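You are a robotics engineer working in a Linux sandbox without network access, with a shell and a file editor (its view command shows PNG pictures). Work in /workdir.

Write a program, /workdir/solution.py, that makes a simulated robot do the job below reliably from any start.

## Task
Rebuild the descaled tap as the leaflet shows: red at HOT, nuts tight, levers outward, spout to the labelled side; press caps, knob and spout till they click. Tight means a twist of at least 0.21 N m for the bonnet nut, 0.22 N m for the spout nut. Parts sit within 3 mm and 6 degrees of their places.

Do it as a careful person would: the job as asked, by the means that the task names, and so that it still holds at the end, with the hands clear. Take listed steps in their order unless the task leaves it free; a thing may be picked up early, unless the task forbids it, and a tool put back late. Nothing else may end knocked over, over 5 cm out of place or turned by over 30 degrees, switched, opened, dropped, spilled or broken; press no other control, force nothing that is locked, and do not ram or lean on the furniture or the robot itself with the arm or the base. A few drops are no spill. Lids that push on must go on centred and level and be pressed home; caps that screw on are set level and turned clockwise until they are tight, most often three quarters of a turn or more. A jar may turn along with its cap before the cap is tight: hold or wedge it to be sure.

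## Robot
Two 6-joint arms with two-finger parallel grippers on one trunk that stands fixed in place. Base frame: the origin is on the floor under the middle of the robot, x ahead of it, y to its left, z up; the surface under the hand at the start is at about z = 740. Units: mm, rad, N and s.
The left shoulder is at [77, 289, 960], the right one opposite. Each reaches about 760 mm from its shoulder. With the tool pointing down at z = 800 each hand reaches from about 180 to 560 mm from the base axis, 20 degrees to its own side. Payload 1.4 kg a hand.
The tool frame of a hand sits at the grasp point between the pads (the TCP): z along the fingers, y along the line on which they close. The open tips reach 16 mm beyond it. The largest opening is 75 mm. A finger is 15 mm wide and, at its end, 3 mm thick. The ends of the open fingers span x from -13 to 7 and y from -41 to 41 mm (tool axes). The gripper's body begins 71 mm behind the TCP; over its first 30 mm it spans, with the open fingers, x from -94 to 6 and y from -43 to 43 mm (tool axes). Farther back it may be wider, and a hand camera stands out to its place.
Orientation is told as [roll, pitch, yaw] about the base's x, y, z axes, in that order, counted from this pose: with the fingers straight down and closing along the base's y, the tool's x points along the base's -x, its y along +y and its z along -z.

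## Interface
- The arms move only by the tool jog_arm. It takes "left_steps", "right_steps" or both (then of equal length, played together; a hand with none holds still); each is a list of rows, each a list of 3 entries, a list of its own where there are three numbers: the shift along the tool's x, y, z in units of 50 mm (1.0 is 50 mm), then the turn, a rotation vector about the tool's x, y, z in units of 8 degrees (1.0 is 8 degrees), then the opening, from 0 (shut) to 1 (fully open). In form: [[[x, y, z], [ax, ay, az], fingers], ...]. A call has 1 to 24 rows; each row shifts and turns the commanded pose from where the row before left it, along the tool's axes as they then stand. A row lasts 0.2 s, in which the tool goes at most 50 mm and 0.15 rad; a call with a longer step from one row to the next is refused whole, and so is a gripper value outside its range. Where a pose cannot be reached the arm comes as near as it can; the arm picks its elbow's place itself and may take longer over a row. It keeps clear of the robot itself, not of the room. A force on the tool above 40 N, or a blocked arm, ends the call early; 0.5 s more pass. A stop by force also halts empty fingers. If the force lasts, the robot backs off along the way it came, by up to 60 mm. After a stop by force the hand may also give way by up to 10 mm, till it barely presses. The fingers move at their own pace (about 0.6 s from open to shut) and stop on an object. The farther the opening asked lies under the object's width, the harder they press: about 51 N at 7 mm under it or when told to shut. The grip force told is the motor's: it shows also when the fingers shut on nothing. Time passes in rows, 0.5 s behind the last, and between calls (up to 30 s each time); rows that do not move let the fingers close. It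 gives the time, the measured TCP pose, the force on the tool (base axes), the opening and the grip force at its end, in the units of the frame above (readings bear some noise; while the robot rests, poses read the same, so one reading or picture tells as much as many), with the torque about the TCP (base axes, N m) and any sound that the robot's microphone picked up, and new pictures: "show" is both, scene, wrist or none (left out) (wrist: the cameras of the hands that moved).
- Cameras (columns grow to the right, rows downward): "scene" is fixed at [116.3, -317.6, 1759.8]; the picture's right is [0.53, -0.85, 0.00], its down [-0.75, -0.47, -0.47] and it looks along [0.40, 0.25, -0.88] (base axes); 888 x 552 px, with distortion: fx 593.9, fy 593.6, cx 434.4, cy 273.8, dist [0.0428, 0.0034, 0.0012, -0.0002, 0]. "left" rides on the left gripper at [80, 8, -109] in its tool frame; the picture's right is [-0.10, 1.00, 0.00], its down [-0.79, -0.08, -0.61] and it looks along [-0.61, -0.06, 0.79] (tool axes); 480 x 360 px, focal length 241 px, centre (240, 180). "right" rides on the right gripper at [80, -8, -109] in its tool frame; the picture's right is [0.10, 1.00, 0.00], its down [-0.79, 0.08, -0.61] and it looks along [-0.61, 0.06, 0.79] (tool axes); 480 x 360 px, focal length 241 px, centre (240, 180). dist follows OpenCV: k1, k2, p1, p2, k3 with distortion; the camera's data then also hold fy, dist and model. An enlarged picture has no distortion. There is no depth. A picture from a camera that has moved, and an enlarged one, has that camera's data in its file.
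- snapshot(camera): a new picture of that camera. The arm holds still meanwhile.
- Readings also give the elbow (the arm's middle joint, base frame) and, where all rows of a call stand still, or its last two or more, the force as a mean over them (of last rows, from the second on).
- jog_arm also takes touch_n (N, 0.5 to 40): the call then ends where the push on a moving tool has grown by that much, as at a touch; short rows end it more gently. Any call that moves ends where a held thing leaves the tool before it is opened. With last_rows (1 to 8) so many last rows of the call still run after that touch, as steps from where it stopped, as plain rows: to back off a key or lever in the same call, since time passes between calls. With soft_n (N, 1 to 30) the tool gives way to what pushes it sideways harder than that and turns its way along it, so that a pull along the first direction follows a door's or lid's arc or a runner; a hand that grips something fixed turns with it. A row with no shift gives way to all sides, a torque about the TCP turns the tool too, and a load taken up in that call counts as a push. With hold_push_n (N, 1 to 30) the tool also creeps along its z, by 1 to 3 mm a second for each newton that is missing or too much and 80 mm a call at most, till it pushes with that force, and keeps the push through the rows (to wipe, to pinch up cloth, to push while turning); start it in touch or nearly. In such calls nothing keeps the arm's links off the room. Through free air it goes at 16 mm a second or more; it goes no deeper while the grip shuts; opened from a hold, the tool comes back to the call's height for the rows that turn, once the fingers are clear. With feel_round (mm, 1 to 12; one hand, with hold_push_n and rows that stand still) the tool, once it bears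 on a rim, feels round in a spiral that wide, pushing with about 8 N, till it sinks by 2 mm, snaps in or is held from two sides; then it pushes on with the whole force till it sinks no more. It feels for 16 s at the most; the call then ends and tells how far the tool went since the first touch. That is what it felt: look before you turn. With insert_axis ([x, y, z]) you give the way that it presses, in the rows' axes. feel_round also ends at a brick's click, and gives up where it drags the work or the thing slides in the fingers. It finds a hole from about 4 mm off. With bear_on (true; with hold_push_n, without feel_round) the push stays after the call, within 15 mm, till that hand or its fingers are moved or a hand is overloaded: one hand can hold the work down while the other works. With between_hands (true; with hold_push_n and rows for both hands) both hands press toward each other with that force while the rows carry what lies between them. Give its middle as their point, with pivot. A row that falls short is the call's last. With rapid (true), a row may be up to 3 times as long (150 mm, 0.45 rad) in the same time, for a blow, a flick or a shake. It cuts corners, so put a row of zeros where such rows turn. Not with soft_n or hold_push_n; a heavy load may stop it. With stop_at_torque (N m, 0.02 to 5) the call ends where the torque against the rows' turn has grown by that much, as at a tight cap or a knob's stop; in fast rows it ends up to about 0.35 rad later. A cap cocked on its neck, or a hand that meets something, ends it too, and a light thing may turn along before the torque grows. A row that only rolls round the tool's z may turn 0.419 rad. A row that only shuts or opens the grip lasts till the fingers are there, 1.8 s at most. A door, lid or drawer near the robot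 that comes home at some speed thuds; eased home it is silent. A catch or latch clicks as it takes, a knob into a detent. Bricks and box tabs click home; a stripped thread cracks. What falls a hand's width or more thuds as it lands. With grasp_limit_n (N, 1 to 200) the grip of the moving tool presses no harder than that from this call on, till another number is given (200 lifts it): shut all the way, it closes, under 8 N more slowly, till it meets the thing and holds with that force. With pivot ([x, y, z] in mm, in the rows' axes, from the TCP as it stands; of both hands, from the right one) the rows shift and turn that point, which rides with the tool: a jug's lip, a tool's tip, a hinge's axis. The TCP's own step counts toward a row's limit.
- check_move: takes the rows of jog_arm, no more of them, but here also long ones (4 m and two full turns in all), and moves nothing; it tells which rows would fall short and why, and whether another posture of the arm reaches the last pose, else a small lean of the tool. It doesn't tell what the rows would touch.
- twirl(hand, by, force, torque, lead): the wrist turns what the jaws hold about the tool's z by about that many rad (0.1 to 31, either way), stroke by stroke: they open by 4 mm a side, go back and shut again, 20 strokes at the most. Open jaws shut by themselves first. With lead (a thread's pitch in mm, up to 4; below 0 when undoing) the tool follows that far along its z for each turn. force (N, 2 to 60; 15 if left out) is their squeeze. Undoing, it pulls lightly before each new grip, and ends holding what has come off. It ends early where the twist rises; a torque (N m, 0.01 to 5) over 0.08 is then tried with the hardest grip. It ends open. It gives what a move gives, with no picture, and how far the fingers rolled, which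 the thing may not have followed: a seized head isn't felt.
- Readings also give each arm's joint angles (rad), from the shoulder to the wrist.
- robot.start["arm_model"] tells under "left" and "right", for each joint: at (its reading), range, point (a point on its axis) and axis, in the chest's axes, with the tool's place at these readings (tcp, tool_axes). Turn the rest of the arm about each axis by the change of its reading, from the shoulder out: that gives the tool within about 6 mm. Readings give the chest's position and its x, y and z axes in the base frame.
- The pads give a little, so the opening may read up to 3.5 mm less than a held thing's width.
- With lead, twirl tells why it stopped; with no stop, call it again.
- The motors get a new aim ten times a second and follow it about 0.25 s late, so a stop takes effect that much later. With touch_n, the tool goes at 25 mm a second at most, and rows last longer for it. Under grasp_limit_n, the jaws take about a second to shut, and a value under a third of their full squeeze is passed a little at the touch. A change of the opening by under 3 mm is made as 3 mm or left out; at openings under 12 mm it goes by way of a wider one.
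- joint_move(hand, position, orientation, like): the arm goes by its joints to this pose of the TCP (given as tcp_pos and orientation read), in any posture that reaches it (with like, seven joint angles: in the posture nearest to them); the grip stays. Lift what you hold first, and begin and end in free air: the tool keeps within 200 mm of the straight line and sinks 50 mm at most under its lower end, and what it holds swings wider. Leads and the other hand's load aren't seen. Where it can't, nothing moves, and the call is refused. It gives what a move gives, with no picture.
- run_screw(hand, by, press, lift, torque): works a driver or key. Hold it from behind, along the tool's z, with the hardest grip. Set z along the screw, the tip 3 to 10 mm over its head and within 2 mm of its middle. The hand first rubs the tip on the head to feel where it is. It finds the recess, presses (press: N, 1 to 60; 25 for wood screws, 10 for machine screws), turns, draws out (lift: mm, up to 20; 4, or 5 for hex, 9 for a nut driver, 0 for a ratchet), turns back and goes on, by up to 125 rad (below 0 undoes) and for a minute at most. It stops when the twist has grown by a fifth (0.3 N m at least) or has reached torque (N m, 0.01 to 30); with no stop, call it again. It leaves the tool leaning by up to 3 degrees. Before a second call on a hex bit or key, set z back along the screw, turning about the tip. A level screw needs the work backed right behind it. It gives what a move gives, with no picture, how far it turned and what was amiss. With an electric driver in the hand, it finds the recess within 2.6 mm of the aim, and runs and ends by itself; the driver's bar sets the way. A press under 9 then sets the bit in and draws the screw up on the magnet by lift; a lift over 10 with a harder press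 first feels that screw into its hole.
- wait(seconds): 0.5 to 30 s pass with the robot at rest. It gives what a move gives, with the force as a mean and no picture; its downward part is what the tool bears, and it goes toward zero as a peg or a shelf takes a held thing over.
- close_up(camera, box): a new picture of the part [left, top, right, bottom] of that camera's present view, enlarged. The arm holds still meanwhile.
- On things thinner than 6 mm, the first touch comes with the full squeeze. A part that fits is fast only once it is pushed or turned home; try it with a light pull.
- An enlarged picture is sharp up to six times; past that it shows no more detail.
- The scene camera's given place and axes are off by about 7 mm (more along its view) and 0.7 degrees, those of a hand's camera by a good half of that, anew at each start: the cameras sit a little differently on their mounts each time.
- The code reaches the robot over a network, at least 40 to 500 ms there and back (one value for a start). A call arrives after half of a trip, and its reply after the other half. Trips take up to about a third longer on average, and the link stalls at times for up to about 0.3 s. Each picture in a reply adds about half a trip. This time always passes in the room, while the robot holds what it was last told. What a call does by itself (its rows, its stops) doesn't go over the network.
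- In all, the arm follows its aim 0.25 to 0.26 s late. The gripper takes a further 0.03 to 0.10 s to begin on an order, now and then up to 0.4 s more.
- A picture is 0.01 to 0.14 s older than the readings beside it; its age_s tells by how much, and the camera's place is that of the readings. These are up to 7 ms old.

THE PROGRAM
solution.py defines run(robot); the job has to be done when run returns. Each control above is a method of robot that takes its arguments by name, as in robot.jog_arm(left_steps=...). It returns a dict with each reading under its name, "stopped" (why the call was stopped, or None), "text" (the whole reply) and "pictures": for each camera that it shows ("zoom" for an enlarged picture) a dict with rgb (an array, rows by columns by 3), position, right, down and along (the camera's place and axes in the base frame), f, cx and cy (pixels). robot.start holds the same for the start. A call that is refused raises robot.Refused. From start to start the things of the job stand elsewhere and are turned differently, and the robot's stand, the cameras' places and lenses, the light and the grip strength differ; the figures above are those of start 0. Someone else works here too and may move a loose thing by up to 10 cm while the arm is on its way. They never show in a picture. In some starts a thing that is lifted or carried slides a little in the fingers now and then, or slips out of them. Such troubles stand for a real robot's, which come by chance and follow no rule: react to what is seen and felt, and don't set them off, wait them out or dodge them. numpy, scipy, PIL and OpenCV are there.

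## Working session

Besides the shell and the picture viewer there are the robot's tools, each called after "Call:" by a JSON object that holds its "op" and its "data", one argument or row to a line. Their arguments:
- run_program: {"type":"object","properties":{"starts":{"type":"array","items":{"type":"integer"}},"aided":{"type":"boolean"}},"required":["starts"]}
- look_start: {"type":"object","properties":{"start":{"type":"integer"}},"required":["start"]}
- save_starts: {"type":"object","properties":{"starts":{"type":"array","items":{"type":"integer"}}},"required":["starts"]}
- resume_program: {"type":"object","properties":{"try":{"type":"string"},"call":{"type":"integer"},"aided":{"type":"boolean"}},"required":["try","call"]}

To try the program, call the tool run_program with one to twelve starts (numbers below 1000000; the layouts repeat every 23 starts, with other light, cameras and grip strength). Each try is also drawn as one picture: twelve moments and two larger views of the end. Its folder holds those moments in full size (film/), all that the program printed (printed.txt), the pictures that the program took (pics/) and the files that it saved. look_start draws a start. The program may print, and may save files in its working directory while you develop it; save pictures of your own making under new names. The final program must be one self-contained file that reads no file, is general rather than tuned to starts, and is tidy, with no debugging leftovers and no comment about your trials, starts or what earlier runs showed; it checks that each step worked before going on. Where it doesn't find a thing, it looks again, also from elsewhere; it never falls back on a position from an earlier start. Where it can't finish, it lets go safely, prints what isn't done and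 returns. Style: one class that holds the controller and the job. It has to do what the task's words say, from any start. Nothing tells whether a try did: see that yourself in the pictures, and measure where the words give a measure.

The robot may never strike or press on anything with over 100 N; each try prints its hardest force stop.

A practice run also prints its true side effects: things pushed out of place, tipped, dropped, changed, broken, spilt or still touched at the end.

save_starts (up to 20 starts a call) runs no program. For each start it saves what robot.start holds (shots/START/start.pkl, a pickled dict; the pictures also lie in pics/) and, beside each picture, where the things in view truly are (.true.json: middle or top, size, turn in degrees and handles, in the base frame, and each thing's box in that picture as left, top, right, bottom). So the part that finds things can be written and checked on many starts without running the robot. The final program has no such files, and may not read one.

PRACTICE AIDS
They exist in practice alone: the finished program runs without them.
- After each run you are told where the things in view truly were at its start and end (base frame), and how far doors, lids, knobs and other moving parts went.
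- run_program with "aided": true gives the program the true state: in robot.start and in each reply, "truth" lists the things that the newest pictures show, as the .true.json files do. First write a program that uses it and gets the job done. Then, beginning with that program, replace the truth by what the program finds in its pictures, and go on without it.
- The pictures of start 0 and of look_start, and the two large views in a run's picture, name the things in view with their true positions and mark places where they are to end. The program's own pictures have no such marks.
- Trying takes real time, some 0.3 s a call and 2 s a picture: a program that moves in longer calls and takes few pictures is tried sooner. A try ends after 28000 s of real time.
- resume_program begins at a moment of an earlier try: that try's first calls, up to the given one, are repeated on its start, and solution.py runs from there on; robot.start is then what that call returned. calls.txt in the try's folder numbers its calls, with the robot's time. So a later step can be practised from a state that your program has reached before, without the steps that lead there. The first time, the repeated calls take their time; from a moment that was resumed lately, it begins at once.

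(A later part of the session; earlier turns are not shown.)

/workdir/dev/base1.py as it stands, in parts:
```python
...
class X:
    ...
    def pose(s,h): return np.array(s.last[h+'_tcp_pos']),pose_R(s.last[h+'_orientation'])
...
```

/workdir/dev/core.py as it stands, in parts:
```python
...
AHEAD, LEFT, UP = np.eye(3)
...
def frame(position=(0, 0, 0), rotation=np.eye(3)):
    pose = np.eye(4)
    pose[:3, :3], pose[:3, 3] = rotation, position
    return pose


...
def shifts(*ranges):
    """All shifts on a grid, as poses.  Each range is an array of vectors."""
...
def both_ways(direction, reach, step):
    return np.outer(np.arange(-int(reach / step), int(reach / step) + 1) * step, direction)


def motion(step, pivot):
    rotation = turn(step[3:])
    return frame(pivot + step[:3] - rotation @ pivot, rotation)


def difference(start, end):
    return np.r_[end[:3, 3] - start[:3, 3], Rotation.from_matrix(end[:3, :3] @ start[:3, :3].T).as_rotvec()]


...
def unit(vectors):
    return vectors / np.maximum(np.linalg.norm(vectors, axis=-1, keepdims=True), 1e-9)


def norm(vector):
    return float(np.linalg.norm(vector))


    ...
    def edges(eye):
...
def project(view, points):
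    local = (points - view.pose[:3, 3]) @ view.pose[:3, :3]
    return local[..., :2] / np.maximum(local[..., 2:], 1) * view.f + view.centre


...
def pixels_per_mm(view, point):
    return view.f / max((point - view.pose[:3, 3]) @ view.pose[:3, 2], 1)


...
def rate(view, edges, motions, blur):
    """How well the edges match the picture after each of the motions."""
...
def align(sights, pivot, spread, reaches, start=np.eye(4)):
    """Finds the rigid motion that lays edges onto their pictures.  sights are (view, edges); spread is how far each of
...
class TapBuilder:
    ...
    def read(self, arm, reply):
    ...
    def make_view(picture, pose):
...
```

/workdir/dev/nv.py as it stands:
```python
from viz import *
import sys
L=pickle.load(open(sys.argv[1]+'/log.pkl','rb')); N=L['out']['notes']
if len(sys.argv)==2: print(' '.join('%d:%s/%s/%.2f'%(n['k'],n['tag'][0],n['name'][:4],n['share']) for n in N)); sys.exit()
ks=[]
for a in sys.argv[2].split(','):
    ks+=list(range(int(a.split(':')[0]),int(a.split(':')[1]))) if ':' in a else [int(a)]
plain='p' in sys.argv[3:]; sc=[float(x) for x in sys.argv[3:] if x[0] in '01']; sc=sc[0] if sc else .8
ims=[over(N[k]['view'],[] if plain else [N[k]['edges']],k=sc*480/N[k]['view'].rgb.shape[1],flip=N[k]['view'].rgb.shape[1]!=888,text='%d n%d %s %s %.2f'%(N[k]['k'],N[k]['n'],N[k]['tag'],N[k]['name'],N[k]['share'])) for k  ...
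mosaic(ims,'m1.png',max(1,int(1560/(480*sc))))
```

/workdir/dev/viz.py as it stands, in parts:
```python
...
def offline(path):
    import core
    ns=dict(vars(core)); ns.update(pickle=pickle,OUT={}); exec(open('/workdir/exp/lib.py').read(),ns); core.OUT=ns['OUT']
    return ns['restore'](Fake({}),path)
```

```bash
cd /workdir && python3 dev/nv.py runs/042_start4 | tr ' ' '\n' | grep -v ':r/' | tr '\n' ' ' | cut -c1-2600; echo; cat dev/viz.py
```

```text
0:m/rack/0.96 1:m/rack/0.96 2:m/rack/0.96 3:m/spou/0.88 4:m/spou/0.76 5:m/spou/0.71 6:m/spou/0.78 9:m/spou/0.72 10:m/spou/0.72 11:m/spou/0.72 12:m/spou/0.72 13:m/spou/0.70 14:m/spou/0.70 15:m/spou/0.70 16:m/spou/0.70 19:m/spou/0.74 20:m/spou/0.74 21:m/spou/0.74 22:m/spou/0.74 25:m/spou/0.74 26:m/spou/0.74 27:m/spou/0.74 28:m/spou/0.74 31:m/spou/0.73 32:m/spou/0.73 33:m/spou/0.73 34:m/spou/0.73 37:m/spou/0.74 38:m/spou/0.74 39:m/spou/0.74 40:m/spou/0.74 43:m/spou/0.73 44:m/spou/0.73 45:m/spou/0.73 46:m/spou/0.73 49:m/spou/0.75 50:m/spou/0.75 51:m/spou/0.75 52:m/spou/0.75 55:m/spou/0.73 56:m/spou/0.73 57:m/spou/0.73 58:m/spou/0.73 61:m/spou/0.75 62:m/spou/0.75 63:m/spou/0.75 64:m/spou/0.75 67:m/spou/0.77 68:m/spou/0.77 69:m/spou/0.77 70:m/spou/0.77 73:m/spou/0.75 74:m/spou/0.75 75:m/spou/0.75 76:m/spou/0.75 79:m/spou/0.73 80:m/spou/0.73 81:m/spou/0.73 82:m/spou/0.73 85:m/spou/0.73 86:m/spou/0.73 87:m/spou/0.73 88:m/spou/0.73 91:m/spou/0.74 92:m/spou/0.74 93:m/spou/0.74 94:m/spou/0.74 97:m/spou/0.69 98:m/spou/0.69 99:m/spou/0.69 100:m/spou/0.69 101:m/spou/0.70 102:m/spou/0.70 103:m/spou/0.70 104:m/spou/0.70 107:m/spou/0.69 108:m/spou/0.69 109:m/spou/0.69 110:m/spou/0.69 111:m/spou/0.69 112:m/spou/0.69 113:m/spou/0.69 114:m/spou/0.69 117:m/spou/0.70 118:m/spou/0.70 119:m/spou/0.70 120:m/spou/0.70 121:m/spou/0.70 122:m/spou/0.70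 123:m/spou/0.70 124:m/spou/0.70 127:m/spou/0.69 128:m/spou/0.69 129:m/spou/0.69 130:m/spou/0.69 131:m/spou/0.69 132:m/spou/0.69 133:m/spou/0.69 134:m/spou/0.69 137:m/spou/0.71 138:m/spou/0.71 139:m/spou/0.71 140:m/spou/0.71 141:m/spou/0.72 142:m/spou/0.72 143:m/spou/0.72 144:m/spou/0.72 147:m/spou/0.69 148:m/spou/0.69 149:m/spou/0.69 150:m/spou/0.69 151:m/spou/0.69 152:m/spou/0.69 153:m/spou/0.69 154:m/spou/0.69 157:m/spou/0.70 158:m/spou/0.70 159:m/spou/0.70 160:m/spou/0.70 161:m/spou/0.71 162:m/spou/0.71 163:m/spou/0.71 164:m/spou/0.71 167:m/spou/0.69 168:m/spou/0.69 169:m/spou/0.69 170:m/spou/0.69 171:m/spou/0.69 172:m/spou/0.69 173:m/spou/0.69 174:m/spou/0.69 177:m/spou/0.68 178:m/spou/0.68 179:m/spou/0.68 180:m/spou/0.68 181:m/spou/0.70 182:m/spou/0.70 183:m/spou/0.70 184:m/spou/0.70 187:m/spou/0.73 188:m/spou/0.73 189:m/spou/0.73 190:m/spou/0.73 193:m/spou/0.77 194:m/spou/0.77 195:m/spou/0.77 196:m/spou/0.77 199:m/spou/0.75 200:m/spou/0.75 201:m/spou/0.75 202:m/spou/0.75 205:m/spou/0.78 206:m/spou/0.78 207:m/spou/0.78 208:m/spou/0.78 211:m/spou/0.79 212:m/spou/0.79 213:m/spou/0.79 214:m/spou/0.79 217:m/spou/0.80 218:m/spou/0.80 219:m/spou/0.80 220:m/spou/0.80 223:m/spou/0.70 224:m/spou/0.70 225:m/spou/0.70 226:m/spou/0.70 227:m/

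import sys; sys.path.insert(0,'/workdir/dev')
from core import *
from common import mosaic, plots, load_pic
import pickle, time, glob, json
np.set_printoptions(precision=2,suppress=True,linewidth=200)
class Fake:
    def __init__(s,start): s.start=start
def bright(rgb): 
    g=np.median(rgb); return np.clip(255*(rgb/255.)**(np.log(.5)/np.log(max(g,20)/255)),0,255).astype(np.uint8)
def over(view,edges=(),k=1,cols=((0,255,0),(255,0,255),(255,255,0)),text='',crop=None,flip=False):
    im=cv2.resize(bright(view.rgb),None,fx=k,fy=k,interpolation=cv2.INTER_CUBIC)
    for e,c in zip(edges,cols*9):
        for u in project(view,e[:,:3]):
            x,y=((u+.5)*k-.5).round().astype(int)
            if 0<x<im.shape[1] and 0<y<im.shape[0]: im[y-1:y+1,x-1:x+1]=c
    if crop is not None:
        u=((project(view,crop[0])+.5)*k).astype(int); h=crop[1]; im=np.pad(im,((h,h),(h,h),(0,0))); u=np.clip(u,0,[im.shape[1]-2*h,im.shape[0]-2*h]); im=im[u[1]:u[1]+2*h,u[0]:u[0]+2*h].copy()
    if flip: im=im[::-1,::-1].copy()
    cv2.putText(im,text,(4,14),0,.5,(255,255,255),1,cv2.LINE_AA); return im
def offline(path):
    import core
    ns=dict(vars(core)); ns.update(pickle=pickle,OUT={}); exec(open('/workdir/exp/lib.py').read(),ns); core.OUT=ns['OUT']
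    return ns['restore'](Fake({}),path)
```

```bash
cd /workdir && python3 dev/nv.py runs/042_start4 | tr ' ' '\n' | sed -n 215,245p | tr '\n' ' '; python3 dev/nv.py runs/042_start4 215:221,221:227,231:237 0.8
```

```text
214:m/spou/0.79 215:r/cap/0.57 216:r/cap/0.88 217:m/spou/0.80 218:m/spou/0.80 219:m/spou/0.80 220:m/spou/0.80 221:r/cap/0.44 222:r/cap/0.88 223:m/spou/0.70 224:m/spou/0.70 225:m/spou/0.70 226:m/spou/0.70 227:m/spou/0.79 228:m/spou/0.79 229:m/spou/0.79 230:m/spou/0.79 231:r/cap/0.69 232:r/cap/0.87 233:m/spou/0.85 234:m/spou/0.85 235:m/spou/0.85 236:m/spou/0.85 237:m/spou/0.62 238:m/spou/0.72 239:m/spou/0.60 240:r/cap/0.77 241:r/cap/0.89 242:m/spou/0.89 243:m/spou/0.89 244:m/spou/0.89 
```

View /workdir/m1.png

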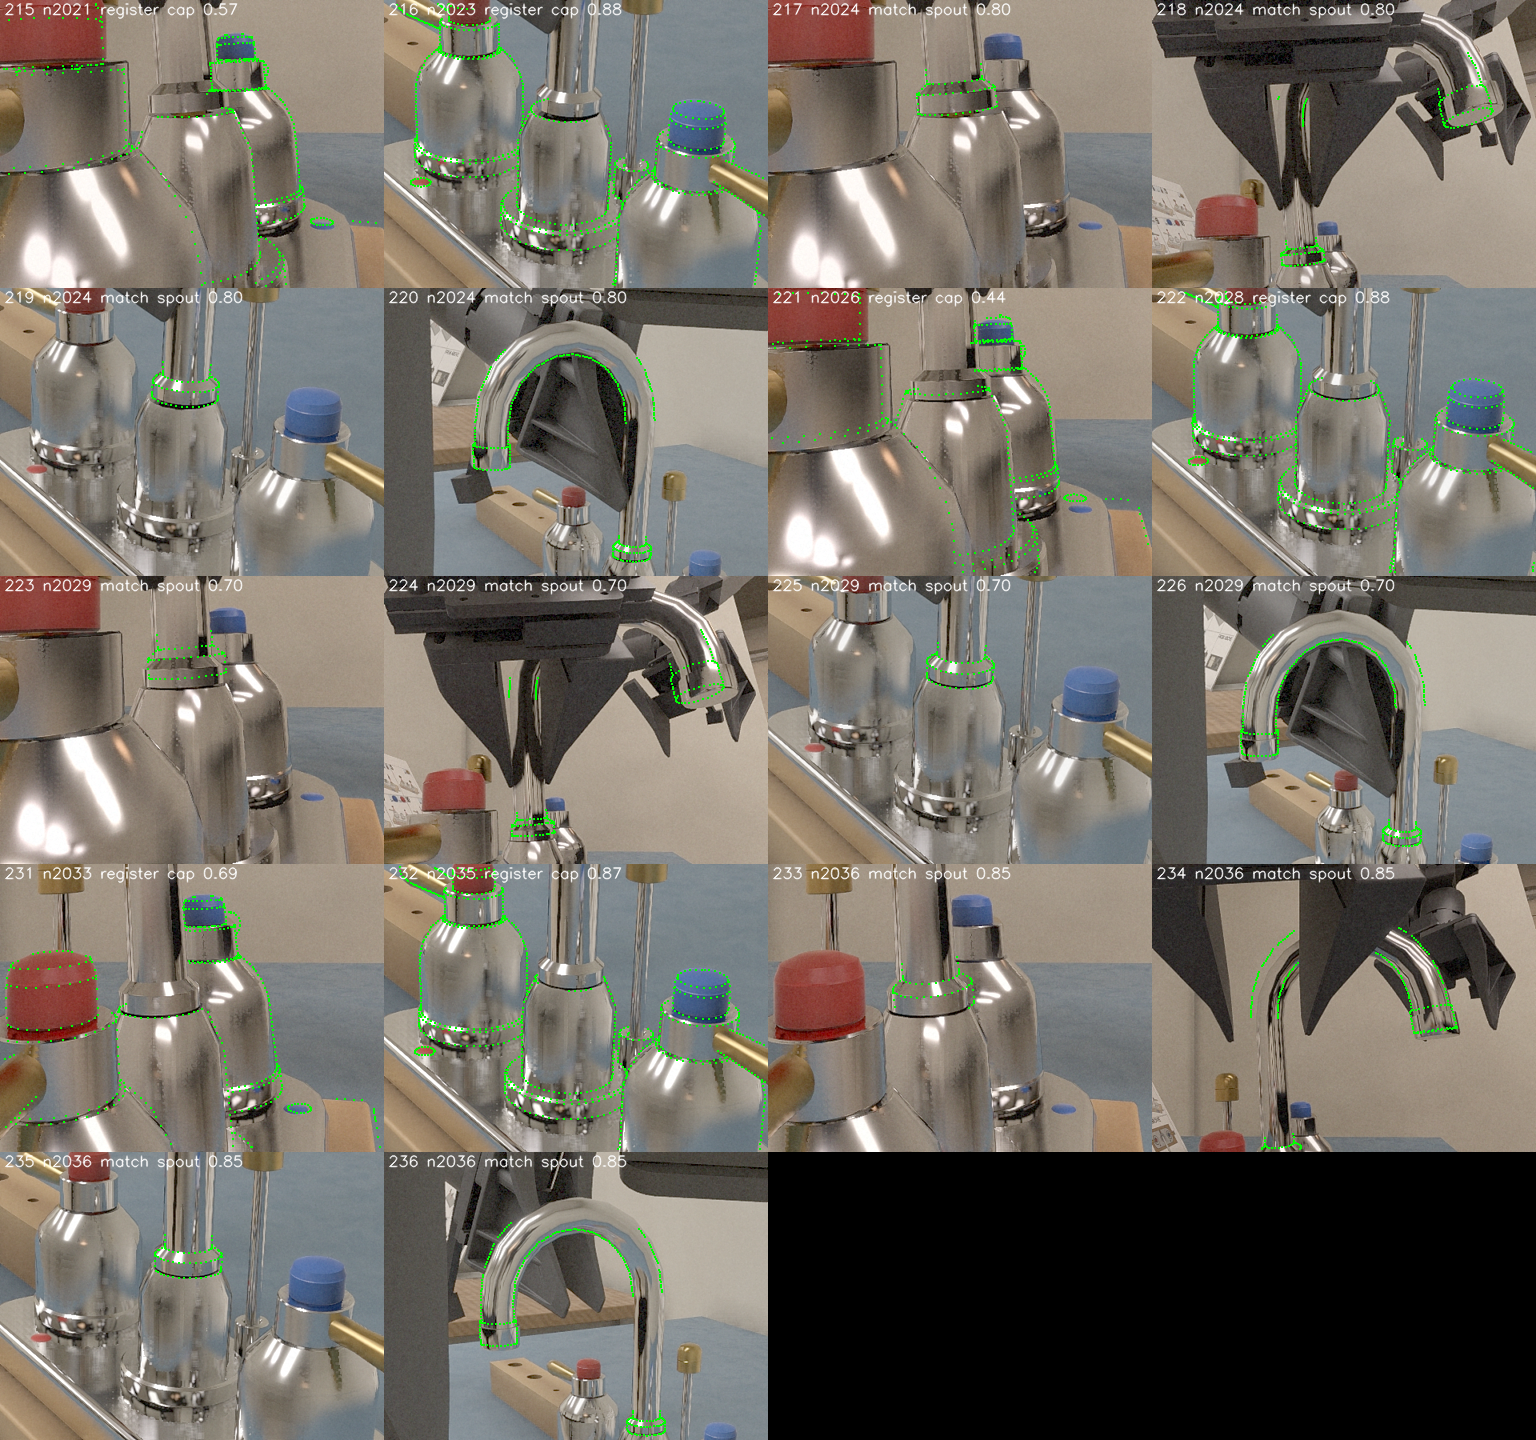

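```bash
cd /workdir && cat > dev/rg.py <<'E'
from viz import *
import sys
for run in sys.argv[1:]:
    L=pickle.load(open(run+'/log.pkl','rb')); N=[n for n in L['out'].get('notes',[]) if n['tag']=='register']
    s=np.array([n['share'] for n in N]); 
    if len(s): print(run,len(s),np.percentile(s,[0,5,25,50,75,100]))
E
python3 dev/rg.py runs/030_start4 runs/033_start4 runs/034_start4 runs/036_start4 runs/037_start4 runs/038_start4 runs/042_start4; du -sh runs; df -h /workdir | tail -1
```

```text
runs/030_start4 92 [0.38 0.74 0.8  0.86 0.94 0.97]
runs/033_start4 82 [0.69 0.74 0.8  0.89 0.92 0.96]
runs/034_start4 62 [0.73 0.77 0.83 0.87 0.92 0.96]
runs/036_start4 48 [0.39 0.49 0.74 0.85 0.92 0.95]
runs/037_start4 107 [0.63 0.73 0.78 0.82 0.88 0.96]
runs/038_start4 40 [0.38 0.77 0.8  0.86 0.9  0.93]
runs/042_start4 128 [0.44 0.55 0.81 0.86 0.88 0.93]
2.2G	runs
/dev/vda        252G  4.3G   77G   6% /
```

```bash
cd /workdir && cat > dev/rg2.py <<'E'
from viz import *
import sys
run,ck,thr=sys.argv[1],sys.argv[2],float(sys.argv[3])
b=offline(ck)
L=pickle.load(open(run+'/log.pkl','rb')); N=[n for n in L['out'].get('notes',[]) if n['tag']=='register']
def reg(view,edges,at,rot,multi):
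    grid = shifts(both_ways(view.pose[:3, 0], 6, 0.4), both_ways(view.pose[:3, 1], 6, 0.4))
    right,down,along=view.pose[:3,:3].T
    starts=[np.zeros(6)]
    if multi: starts+=[np.r_[d*along,a*right+c*down] for d in (-4,0,4) for a in (-.02,0,.02) for c in (-.02,0,.02) if (d,a,c)!=(0,0,0)]
    blur=max(1.5, 0.3 * pixels_per_mm(view, at)); leads=[]
    for s in starts:
        ms=grid@motion(s,at); sc=rate(view,edges[::2 if multi else 1],ms,blur); leads.append((sc.max(),ms[sc.argmax()]))
    leads=sorted(leads,key=lambda l:-l[0])[:3]
    res=[align([(view, edges)], at, [3, 3, 3, rot,rot,rot], (4, 3, 2, 1.5), m) for _,m in leads]
    m,_,share=max(res,key=lambda r:r[2]); return m,share
ims=[]
for n in N:
    if n['share']>thr and n['k']%7: continue
    v=n['view']; view=TapBuilder.make_view(dict(rgb=v.rgb,f=v.f,cx=v.centre[0]+.5,cy=v.centre[1]+.5),v.pose); view.grain=v.grain
    i=int(np.argmin([norm((t@a.mount-v.pose)[:3,3]) for (t,w),a in zip(n['arms'],b.arms)])); p0=n['arms'][i][0]@b.arms[i].mount
    view.pose=p0; edges=n['edges'].astype(float)
    ray=v.pose[:3,:3]@unit(np.r_[(np.array([240,180])-v.centre)/v.f,1]); d=(b.tap.pose[:3,3]+90*UP-v.pose[:3,3])@ray
    k=np.argmin(np.linalg.norm(project(v,edges[:,:3])-[240,180],axis=1)); at=edges[k,:3]
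    out=[]
    for rot,multi in (.004,0),(.012,0),(.012,1):
        t=time.time(); m,s=reg(view,edges,at,rot,multi); out.append('%.2f %s %.2fs'%(s,(difference(frame(at),m@frame(at))*[1,1,1,57,57,57]).round(1),time.time()-t))
    print(n['k'],i,len(edges),'%.2f'%n['share'],*out,sep=' | ')
E
python3 dev/rg2.py runs/042_start4 runs/042_start4/ck_19.pkl 0.7; python3 dev/rg2.py runs/036_start4 runs/036_start4/ck_14.pkl 0.7
```

```text
7 | 0 | 359 | 0.69 | 0.66 [ 4.9  1.4  1.6  0.1 -0.4  0.3] 0.12s | 0.70 [ 4.8  1.9  1.8  0.2 -0.7  0.5] 0.04s | 0.71 [ 4.8  1.8  1.8  0.2 -0.8  0.8] 0.39s
29 | 0 | 379 | 0.68 | 0.66 [ 5.2  0.9  2.1  0.1 -0.4  0.1] 0.09s | 0.70 [ 5.   1.6  2.4  0.2 -0.9  0.3] 0.04s | 0.74 [ 5.   1.6  2.4  0.2 -1.1  0.6] 0.46s
35 | 0 | 378 | 0.69 | 0.72 [ 6.6  1.7  2.   0.1 -0.4  0.5] 0.09s | 0.73 [ 6.3  3.2  2.5  0.2 -0.9  0.8] 0.04s | 0.74 [ 6.3  2.9  2.4  0.2 -1.1  0.7] 0.43s
41 | 0 | 374 | 0.67 | 0.68 [ 6.7  2.   2.   0.1 -0.3  0.6] 0.09s | 0.72 [ 6.5  3.   2.3  0.2 -0.7  0.8] 0.04s | 0.72 [ 6.6  3.   2.3  0.2 -0.9  0.8] 0.40s
42 | 1 | 657 | 0.85 | 0.85 [-1.7  1.5 -0.4 -0.3  0.   0.3] 0.13s | 0.87 [-0.9  2.7 -1.  -0.4  0.   0.5] 0.08s | 0.87 [-0.9  2.7 -1.  -0.4  0.   0.5] 0.74s
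47 | 0 | 370 | 0.69 | 0.71 [ 5.8  1.2  2.1 -0.  -0.4  0. ] 0.09s | 0.72 [ 5.6  1.6  2.3  0.  -0.9  0.1] 0.04s | 0.72 [ 5.6  1.6  2.3  0.  -0.9  0.1] 0.32s
53 | 0 | 383 | 0.59 | 0.60 [ 6.6  2.5  2.1  0.1 -0.2  0.6] 0.07s | 0.71 [ 6.6  3.5  2.5  0.1 -0.8  0.8] 0.03s | 0.72 [ 6.7  3.3  2.4  0.2 -1.   0.7] 0.33s
59 | 0 | 388 | 0.66 | 0.69 [ 6.3  2.   2.6  0.1 -0.6  0.4] 0.08s | 0.73 [ 6.1  2.7  2.9  0.1 -1.1  0.6] 0.04s | 0.75 [ 6.2  2.4  2.8  0.2 -1.1  0.6] 0.38s
71 | 0 | 365 | 0.47 | 0.50 [ 5.   2.1  2.4 -0.1 -0.   0.2] 0.08s | 0.56 [ 5.8  2.4  2.3 -0.   0.1  0.6] 0.04s | 0.73 [ 6.5  2.6  2.4  0.1 -1.2  0.8] 0.35s
77 | 0 | 353 | 0.58 | 0.61 [ 6.9  1.7  1.6  0.1 -0.3  0.5] 0.08s | 0.74 [ 6.8  3.   2.1  0.1 -1.   0.8] 0.04s | 0.75 [ 6.8  2.8  2.1  0.1 -1.1  0.8] 0.34s
83 | 0 | 351 | 0.60 | 0.59 [ 6.9  2.2  1.6  0.1 -0.3  0.6] 0.08s | 0.68 [ 6.9  2.9  2.   0.1 -1.   0.7] 0.04s | 0.68 [ 7.1  2.6  2.1 -0.2 -0.7  0.2] 0.32s
84 | 1 | 625 | 0.86 | 0.85 [-1.4  1.4 -0.3 -0.4  0.1  0.3] 0.11s | 0.86 [-1.   2.  -0.6 -0.4  0.1  0.4] 0.06s | 0.86 [-1.   2.  -0.6 -0.4  0.   0.4] 0.61s
105 | 0 | 346 | 0.57 | 0.58 [ 6.6  2.7  1.9  0.1 -0.1  0.6] 0.08s | 0.68 [ 6.7  3.7  2.1  0.2 -0.4  0.9] 0.03s | 0.68 [ 6.7  3.7  2.1  0.2 -0.4  0.9] 0.32s
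125 | 0 | 341 | 0.52 | 0.51 [ 6.6  1.9  1.8  0.  -0.   0.4] 0.09s | 0.57 [6.6 3.5 2.2 0.1 0.2 0.8] 0.04s | 0.78 [ 7.1  3.6  2.2  0.2 -0.7  1. ] 0.34s
126 | 1 | 622 | 0.85 | 0.84 [-1.   1.5 -0.6 -0.4  0.1  0.3] 0.11s | 0.86 [-0.3  2.5 -1.1 -0.4  0.1  0.4] 0.06s | 0.86 [-0.3  2.5 -1.1 -0.4  0.1  0.4] 0.66s
135 | 0 | 343 | 0.53 | 0.57 [ 6.2  3.   2.2  0.1 -0.1  0.5] 0.09s | 0.62 [6.4 4.3 2.4 0.2 0.1 0.9] 0.04s | 0.73 [ 7.1  3.5  2.2  0.2 -0.7  1. ] 0.42s
145 | 0 | 337 | 0.54 | 0.55 [ 6.3  2.8  2.   0.  -0.1  0.5] 0.11s | 0.64 [6.5 4.1 2.3 0.1 0.1 0.9] 0.05s | 0.76 [ 6.9  3.6  2.2  0.2 -0.9  0.9] 0.45s
155 | 0 | 330 | 0.54 | 0.53 [ 5.9  3.6  1.8  0.1 -0.   0.4] 0.11s | 0.56 [6.2 4.4 1.9 0.2 0.1 0.7] 0.05s | 0.75 [ 7.5  3.1  1.6  0.2 -0.7  0.5] 0.48s
165 | 0 | 334 | 0.66 | 0.63 [ 7.   2.4  1.9  0.  -0.2  0.7] 0.10s | 0.74 [ 6.9  3.5  2.2  0.2 -0.7  0.9] 0.05s | 0.76 [ 7.   3.3  2.1  0.2 -1.   0.9] 0.43s
175 | 0 | 329 | 0.60 | 0.57 [ 6.1  3.5  2.1  0.1 -0.   0.5] 0.10s | 0.59 [6.3 4.4 2.2 0.2 0.1 0.8] 0.04s | 0.71 [ 7.5  2.5  1.8  0.1 -0.7  0.4] 0.37s
185 | 0 | 330 | 0.48 | 0.50 [ 5.3  3.1  2.   0.1 -0.2  0.1] 0.08s | 0.51 [ 5.1  3.4  2.1  0.1 -0.7  0.1] 0.04s | 0.70 [ 8.   1.3  1.8 -0.4 -0.5  0.1] 0.33s
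191 | 0 | 429 | 0.62 | 0.59 [ 6.2  2.8  0.3  0.2 -0.3  0.4] 0.08s | 0.68 [ 6.3  3.5  0.6  0.3 -1.   0.6] 0.04s | 0.61 [ 7.5 -1.4  0.   0.1 -0.8  0.2] 0.42s
197 | 0 | 508 | 0.55 | 0.63 [ 4.5  4.3 -0.7  0.1 -0.4  0.3] 0.10s | 0.69 [ 4.5  4.2 -0.7  0.1 -1.1  0.4] 0.05s | 0.65 [ 5.7  0.3 -0.8 -0.2 -0.2  1.3] 0.57s
203 | 0 | 493 | 0.61 | 0.56 [ 4.8  2.  -2.   0.1 -0.2  0.1] 0.11s | 0.58 [ 4.4  2.8 -2.   0.2 -0.6  0.2] 0.06s | 0.66 [ 4.   5.  -2.   0.1 -0.4  0.2] 0.57s
209 | 0 | 501 | 0.60 | 0.59 [ 4.7  1.2 -3.7  0.  -0.1  0.1] 0.11s | 0.58 [ 4.6  1.3 -3.7  0.  -0.1  0.2] 0.05s | 0.63 [ 4.8  5.3 -3.8  0.1 -0.4 -0.1] 0.56s
210 | 1 | 793 | 0.86 | 0.85 [-1.5  0.4 -0.6 -0.3 -0.   0.1] 0.15s | 0.86 [-1.5  0.5 -0.6 -0.3 -0.1  0.2] 0.09s | 0.86 [-1.5  0.5 -0.6 -0.3 -0.1  0.2] 0.91s
215 | 0 | 492 | 0.57 | 0.58 [ 2.8  0.2 -6.1  0.3  0.   0.2] 0.11s | 0.59 [ 2.9  1.  -6.   0.4  0.7  0.4] 0.06s | 0.65 [ 0.8  5.2 -5.6  0.8 -0.3  1.2] 0.59s
221 | 0 | 466 | 0.44 | 0.43 [ 2.5 -0.  -5.7 -0.1 -0.1  0.2] 0.10s | 0.43 [ 2.4  0.3 -5.7 -0.1 -0.2  0.2] 0.05s | 0.64 [ 0.2  3.4 -6.9  1.   0.1  1.3] 0.55s
231 | 0 | 443 | 0.69 | 0.72 [ 5.   3.2  2.7  0.2 -0.5  0.7] 0.10s | 0.77 [ 5.   3.7  2.7  0.2 -0.9  0.8] 0.05s | 0.76 [ 5.   4.9  3.   0.2 -0.7  1.4] 0.51s
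259 | 0 | 734 | 0.90 | 0.90 [-0.6 -2.8  1.4  0.2 -0.1 -0. ] 0.16s | 0.90 [-0.7 -2.7  1.5  0.3 -0.1 -0. ] 0.09s | 0.91 [-0.7 -2.8  1.4  0.3 -0.2 -0. ] 0.99s
266 | 1 | 336 | 0.85 | 0.84 [ 1.5 -0.6  0.9 -0.   0.   0.1] 0.08s | 0.86 [ 1.8 -0.6  0.8  0.   0.5  0.3] 0.04s | 0.86 [ 1.8 -0.6  0.8  0.   0.5  0.3] 0.33s
280 | 1 | 351 | 0.84 | 0.82 [ 1.2 -0.6  1.  -0.   0.1  0.1] 0.09s | 0.84 [ 1.8 -0.8  0.7  0.2  0.5  0.5] 0.04s | 0.85 [ 1.8 -0.8  0.7  0.2  0.5  0.5] 0.35s
294 | 1 | 785 | 0.92 | 0.91 [-2.2 -1.1 -0.2 -0.2 -0.1  0. ] 0.15s | 0.91 [-2.2 -1.1 -0.2 -0.2 -0.2  0. ] 0.09s | 0.92 [-2.3 -1.2 -0.1 -0.3 -0.1 -0. ] 0.99s
301 | 0 | 743 | 0.88 | 0.89 [-0.4 -2.6  1.2  0.2 -0.1 -0. ] 0.13s | 0.88 [-0.5 -2.4  1.3  0.2 -0.2  0. ] 0.09s | 0.89 [-0.5 -2.4  1.3  0.2 -0.2  0. ] 0.86s
315 | 0 | 737 | 0.90 | 0.89 [ 0.  -2.7  1.1  0.2 -0.1 -0. ] 0.14s | 0.90 [-0.1 -2.5  1.2  0.2 -0.2 -0. ] 0.09s | 0.90 [-0.1 -2.5  1.2  0.2 -0.2  0. ] 0.84s
329 | 0 | 737 | 0.89 | 0.89 [-0.3 -2.5  1.4  0.2 -0.1 -0. ] 0.14s | 0.89 [-0.3 -2.4  1.4  0.2 -0.2 -0. ] 0.08s | 0.89 [-0.3 -2.4  1.4  0.2 -0.2 -0. ] 0.83s
336 | 1 | 331 | 0.88 | 0.86 [ 2.1  0.9  1.7  0.  -0.   0.1] 0.09s | 0.87 [ 1.9  0.8  1.9 -0.  -0.1  0.4] 0.04s | 0.87 [ 1.7  0.8  2.1 -0.1 -0.1  0.4] 0.42s
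343 | 0 | 746 | 0.89 | 0.90 [-0.4 -2.6  1.2  0.2 -0.  -0. ] 0.15s | 0.89 [-0.5 -2.5  1.2  0.3 -0.  -0. ] 0.09s | 0.90 [-0.5 -2.5  1.2  0.2 -0.  -0. ] 0.91s
0 | 1 | 479 | 0.82 | 0.83 [-0.6 -0.3 -0.2 -0.2 -0.1  0. ] 0.12s | 0.82 [-0.6 -0.2 -0.2 -0.2 -0.2  0. ] 0.05s | 0.82 [-0.6 -0.2 -0.2 -0.2 -0.2  0. ] 0.54s
28 | 1 | 162 | 0.78 | 0.78 [ 2.6  0.4  3.4  0.3  0.1 -0. ] 0.06s | 0.77 [ 2.7  0.7  3.   0.5 -0.   0.1] 0.02s | 0.79 [2.7 0.5 3.2 0.5 0.2 0.3] 0.19s
49 | 0 | 419 | 0.92 | 0.93 [-1.6 -2.7  1.2  0.1 -0.1  0.1] 0.10s | 0.92 [-1.7 -2.6  1.3  0.1 -0.2  0.2] 0.05s | 0.92 [-1.7 -2.6  1.3  0.1 -0.2  0.2] 0.50s
56 | 1 | 163 | 0.85 | 0.83 [ 1.8  0.7  1.3  0.1 -0.1 -0.1] 0.07s | 0.83 [ 1.8  0.7  1.3  0.1 -0.1 -0.2] 0.02s | 0.83 [ 1.8  0.7  1.3  0.1 -0.1 -0.2] 0.19s
77 | 1 | 273 | 0.67 | 0.66 [ 0.9  2.3  1.7 -0.1 -0.1 -0. ] 0.09s | 0.67 [ 1.1  2.5  1.6 -0.1 -0.3  0.1] 0.04s | 0.68 [ 1.7  3.   1.   0.4 -0.9 -0.4] 0.34s
81 | 1 | 267 | 0.59 | 0.62 [-0.3  1.2  1.6 -0.1 -0.   0. ] 0.08s | 0.61 [-0.4  1.1  1.8 -0.3 -0.2  0.1] 0.03s | 0.57 [ 1.8  2.6 -0.5 -1.  -0.1  0.5] 0.32s
85 | 1 | 274 | 0.65 | 0.63 [ 1.1  3.   1.3 -0.1 -0.1  0. ] 0.08s | 0.62 [ 1.2  3.1  1.3 -0.2 -0.4  0.4] 0.03s | 0.63 [ 0.4  2.4  1.9 -0.6  0.1  0.4] 0.32s
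89 | 1 | 275 | 0.58 | 0.61 [ 0.3  2.3  2.3 -0.1 -0.1  0.1] 0.08s | 0.62 [ 0.6  2.5  2.1 -0.2 -0.4  0.6] 0.03s | 0.65 [ 1.9  3.6 -2.  -1.2  0.1  0.8] 0.35s
93 | 1 | 215 | 0.66 | 0.67 [ 0.2  2.4 -0.1 -0.   0.   0. ] 0.10s | 0.71 [-0.1  2.2  0.2  0.2 -0.2  0.6] 0.03s | 0.68 [-0.1  2.2  0.2  0.2 -0.2  0.6] 0.29s
97 | 1 | 210 | 0.61 | 0.60 [-0.4  2.2 -0.1  0.   0.   0.1] 0.08s | 0.66 [-0.5  2.1  0.1  0.1  0.   0.6] 0.03s | 0.67 [-0.6  2.   0.2  0.1 -0.1  0.9] 0.27s
98 | 0 | 476 | 0.86 | 0.88 [-0.7 -3.2  1.4  0.   0.   0. ] 0.12s | 0.88 [-0.7 -3.2  1.4  0.   0.   0. ] 0.06s | 0.89 [-0.7 -3.2  1.3 -0.   0.   0.1] 0.68s
105 | 1 | 199 | 0.70 | 0.71 [-1.1  2.3 -2.2  0.1  0.   0.2] 0.09s | 0.75 [-1.2  2.1 -1.9  0.2  0.1  0.5] 0.03s | 0.71 [-1.   2.3 -2.2  0.2  0.1  0.4] 0.28s
121 | 1 | 246 | 0.43 | 0.43 [-0.9  4.6 -1.5 -0.1  0.1  0.2] 0.10s | 0.43 [-1.   4.5 -1.3 -0.2  0.3  0.3] 0.04s | 0.48 [ 0.3  5.4 -2.6 -0.4  0.2 -0. ] 0.33s
125 | 1 | 219 | 0.39 | 0.42 [-5.2  3.6 -4.2 -0.1 -0.   0.1] 0.09s | 0.42 [-5.5  3.3 -3.9 -0.1  0.3  0.1] 0.03s | 0.42 [-3.2  3.8 -5.  -0.2 -0.7 -0.3] 0.28s
126 | 0 | 580 | 0.95 | 0.94 [-0.6 -2.7  1.3  0.  -0.2  0.1] 0.14s | 0.95 [-0.8 -2.6  1.4  0.1 -0.3  0.2] 0.08s | 0.95 [-0.8 -2.6  1.4  0.1 -0.3  0.2] 0.65s
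129 | 1 | 277 | 0.39 | 0.38 [-6.4  1.6 -3.5  0.1 -0.1  0. ] 0.07s | 0.38 [-5.7  1.8 -4.2  0.5  0.3 -0. ] 0.03s | 0.45 [-7.2  0.8 -4.1  0.6  1.   0.6] 0.28s
```

```bash
cd /workdir && python3 - <<'E'
import re
s=open('dev/rg2.py').read()
s=s.replace("k=np.argmin(np.linalg.norm(project(v,edges[:,:3])-[240,180],axis=1)); at=edges[k,:3]","at=b.tap.pose[:3,3]+90*UP if '042' in run else edges[np.argmin(np.linalg.norm(project(v,edges[:,:3])-[240,180],axis=1)),:3]\n    dist=np.linalg.norm(edges[:,:3]-v.pose[:3,3],axis=1); far=edges[dist>.7*norm(at-v.pose[:3,3])]")
s=s.replace("for rot,multi in (.004,0),(.012,0),(.012,1):","for rot,multi,edges in (.012,1,edges),(.004,0,far),(.01,0,far),(.01,1,far):")
s=s.replace(" %.2fs'","'").replace(",time.time()-t))","))").replace("and n['k']%7","and n['k']%28")
open('dev/rg3.py','w').write(s)
E
python3 dev/rg3.py runs/042_start4 runs/042_start4/ck_19.pkl 0.7
```

```text
7 | 0 | 332 | 0.69 | 0.72 [ 4.1  1.5  1.8  0.2 -0.8  0.8] | 0.69 [ 4.6  1.   1.5  0.2 -0.4  0.4] | 0.72 [ 4.3  1.7  1.8  0.2 -0.7  0.6] | 0.72 [ 4.1  2.   2.   0.2 -0.6  0.8]
29 | 0 | 346 | 0.68 | 0.74 [ 4.6  1.6  2.5  0.2 -1.   0.6] | 0.68 [ 5.2  1.1  2.2  0.1 -0.4  0.1] | 0.73 [ 4.8  1.6  2.4  0.2 -0.9  0.4] | 0.73 [ 4.7  1.8  2.5  0.2 -0.9  0.5]
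35 | 0 | 343 | 0.69 | 0.74 [ 5.7  2.9  2.4  0.2 -1.1  0.7] | 0.68 [ 6.3  1.6  1.9 -0.  -0.4  0.3] | 0.74 [ 5.9  2.7  2.3  0.1 -0.8  0.6] | 0.74 [ 5.7  3.3  2.5  0.2 -0.9  0.7]
41 | 0 | 340 | 0.67 | 0.72 [ 5.8  3.   2.4  0.2 -0.8  0.8] | 0.68 [ 6.3  1.7  1.9 -0.  -0.2  0.3] | 0.72 [ 5.9  2.3  2.1  0.1 -0.5  0.7] | 0.73 [ 5.8  2.9  2.3  0.2 -0.7  0.8]
47 | 0 | 341 | 0.69 | 0.74 [ 4.8  2.5  2.6  0.2 -1.   0.8] | 0.71 [ 5.9  1.1  2.   0.  -0.4  0. ] | 0.74 [ 5.7  1.6  2.2  0.1 -0.8  0.1] | 0.71 [ 5.7  1.3  2.1  0.1 -0.8  0.2]
53 | 0 | 348 | 0.59 | 0.66 [ 5.7  3.3  2.4  0.1 -1.1  1.1] | 0.60 [ 6.2  2.6  2.1 -0.1 -0.   0.3] | 0.66 [ 6.1  2.7  2.2 -0.  -0.4  0.6] | 0.74 [ 6.   3.7  2.6  0.1 -0.8  0.8]
59 | 0 | 353 | 0.66 | 0.76 [ 5.7  2.3  2.8  0.2 -1.1  0.6] | 0.71 [ 6.1  2.1  2.6  0.1 -0.5  0.2] | 0.74 [ 5.8  2.6  2.8  0.1 -1.   0.4] | 0.74 [ 5.6  3.   3.   0.1 -1.   0.6]
71 | 0 | 323 | 0.47 | 0.74 [ 5.7  2.9  2.4  0.1 -1.   0.9] | 0.68 [ 6.2  2.2  2.1 -0.  -0.4  0.4] | 0.70 [ 5.6  3.4  2.6  0.1 -0.8  0.8] | 0.72 [ 5.5  3.7  2.7  0.1 -0.7  1. ]
77 | 0 | 321 | 0.58 | 0.76 [ 6.   3.3  2.2  0.1 -0.9  0.9] | 0.66 [ 6.3  2.7  2.   0.  -0.2  0.3] | 0.67 [ 6.1  2.9  2.   0.  -0.3  0.5] | 0.73 [ 6.   3.9  2.4  0.1 -0.9  0.9]
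83 | 0 | 317 | 0.60 | 0.70 [ 5.9  3.6  2.2  0.1 -0.9  1.2] | 0.57 [ 6.5  2.5  1.7 -0.  -0.2  0.2] | 0.62 [ 6.3  3.   1.9  0.  -0.6  0.4] | 0.74 [ 6.2  4.   2.3  0.1 -0.8  0.9]
84 | 1 | 625 | 0.86 | 0.86 [-0.9  1.9 -0.6 -0.4  0.   0.4] | 0.85 [-1.4  1.3 -0.3 -0.4  0.1  0.3] | 0.87 [-1.   1.8 -0.5 -0.4  0.1  0.4] | 0.87 [-1.   1.8 -0.5 -0.4  0.1  0.4]
105 | 0 | 316 | 0.57 | 0.66 [ 6.2  1.5  1.5 -0.1 -0.5  1.1] | 0.60 [ 6.1  3.2  2.1 -0.   0.1  0.3] | 0.60 [ 6.   3.2  2.1 -0.   0.2  0.5] | 0.72 [ 6.7  2.3  1.7 -0.1 -0.6  0.5]
125 | 0 | 311 | 0.52 | 0.68 [ 5.9  1.7  3.   1.  -0.3  1.5] | 0.59 [ 6.1  3.4  2.2 -0.   0.1  0.2] | 0.59 [ 6.   3.4  2.2 -0.   0.2  0.4] | 0.77 [ 7.   1.8  1.6 -0.2 -0.6  0.6]
135 | 0 | 311 | 0.53 | 0.65 [ 5.9  1.9  3.   0.9 -0.4  1.4] | 0.59 [ 6.1  3.5  2.4 -0.   0.   0.2] | 0.58 [ 6.1  3.5  2.3 -0.   0.1  0.1] | 0.73 [ 7.2  1.5  1.6 -0.2 -0.6  0.5]
145 | 0 | 308 | 0.54 | 0.71 [ 6.2  1.9  1.7 -0.1 -1.   1.1] | 0.65 [ 6.2  3.   2.  -0.1  0.1  0.3] | 0.65 [ 6.1  3.2  2.1 -0.   0.2  0.4] | 0.75 [ 6.8  2.2  1.7 -0.1 -0.8  0.6]
155 | 0 | 301 | 0.54 | 0.70 [ 6.6  1.5  1.2 -0.1 -0.9  1.2] | 0.59 [ 6.2  3.8  1.9  0.   0.  -0. ] | 0.59 [ 6.   4.1  2.   0.1  0.3 -0.1] | 0.78 [ 7.3  1.8  1.2 -0.2 -0.7  0.5]
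165 | 0 | 304 | 0.66 | 0.71 [ 6.5  1.2  1.5 -0.2 -1.1  1.1] | 0.64 [ 6.7  2.   1.7 -0.1 -0.   0.3] | 0.61 [ 6.5  2.2  1.8 -0.1  0.1  0.4] | 0.79 [ 6.9  2.   1.7 -0.1 -0.9  0.6]
175 | 0 | 300 | 0.60 | 0.72 [ 6.6  1.5  1.6 -0.1 -1.   1.1] | 0.61 [ 6.3  3.4  2.1 -0.   0.1  0.1] | 0.57 [5.6 4.  2.4 0.1 0.8 0.3] | 0.78 [ 7.4  1.3  1.3 -0.3 -0.7  0.5]
185 | 0 | 296 | 0.48 | 0.69 [ 6.5  2.3  1.8  0.1 -0.9  1.2] | 0.48 [ 5.6  3.7  2.2  0.   0.1 -0.2] | 0.53 [ 5.9  3.4  2.  -0.1  0.5 -0.7] | 0.78 [ 7.3  1.7  1.4 -0.2 -0.8  0.7]
191 | 0 | 361 | 0.62 | 0.70 [ 5.3  4.2  0.7  0.2 -1.1  1. ] | 0.61 [ 5.8  2.4  0.2 -0.1 -0.2  0.3] | 0.64 [ 5.4  3.3  0.4  0.1 -0.8  0.8] | 0.70 [ 5.4  3.6  0.5  0.1 -1.2  1. ]
197 | 0 | 392 | 0.55 | 0.64 [ 4.7  5.  -0.6  0.1 -0.5  0.2] | 0.65 [ 5.   4.  -0.7  0.1 -0.5  0.1] | 0.71 [ 4.8  3.9 -0.7  0.1 -1.1  0.4] | 0.69 [ 4.   5.9 -0.5  0.1 -0.3  1.6]
203 | 0 | 376 | 0.61 | 0.66 [ 4.1  5.1 -2.   0.1 -0.4  0.2] | 0.60 [ 5.   1.4 -2.2 -0.1 -0.2  0. ] | 0.68 [ 4.2  3.8 -1.5  0.6 -0.8  0.4] | 0.71 [ 3.9  4.4 -2.   0.2 -0.9  0.6]
209 | 0 | 380 | 0.60 | 0.65 [ 4.5  1.5 -3.7 -0.  -0.3  1.3] | 0.58 [ 5.6  2.1 -4.  -0.1 -0.1  0.2] | 0.59 [ 4.4  3.5 -3.3  0.4 -1.1  1. ] | 0.69 [ 3.4  6.8 -2.2  1.2  0.1  1.4]
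215 | 0 | 381 | 0.57 | 0.67 [ 2.2  2.4 -5.6  0.8  0.2  1.3] | 0.60 [ 3.9 -0.3 -6.6 -0.  -0.   0.1] | 0.63 [ 2.7  1.  -5.3  1.  -0.   0.9] | 0.71 [ 1.4  5.3 -6.   0.6 -0.6  1.4]
221 | 0 | 375 | 0.44 | 0.67 [ 0.8  2.3 -7.4  0.5  0.4  1.2] | 0.37 [ 2.3  1.4  3.8 -0.1  0.  -0. ] | 0.36 [ 2.4  1.2  3.6 -0.2  0.1 -0. ] | 0.71 [ 1.1  1.2 -7.3  0.7  0.3  1.1]
231 | 0 | 307 | 0.69 | 0.76 [ 5.3  5.1  3.1  0.2 -0.5  1.4] | 0.73 [ 6.2  3.7  2.8  0.2 -0.5  0.1] | 0.79 [ 5.2  3.9  2.9  0.2 -1.4  1. ] | 0.75 [ 5.   4.6  3.1  0.3 -1.   1.3]
280 | 1 | 351 | 0.84 | 0.85 [ 1.7 -0.7  0.6  0.2  0.5  0.6] | 0.83 [ 1.2 -0.5  1.  -0.   0.1  0.1] | 0.84 [ 1.7 -0.6  0.6  0.2  0.4  0.5] | 0.85 [ 1.6 -0.6  0.7  0.2  0.4  0.5]
336 | 1 | 331 | 0.88 | 0.88 [ 2.1  0.9  1.8  0.  -0.   0.4] | 0.85 [ 2.1  0.9  1.7  0.  -0.   0.1] | 0.86 [2.1 0.9 1.7 0.  0.  0.3] | 0.86 [ 1.8  0.9  2.  -0.1 -0.1  0.3]
```

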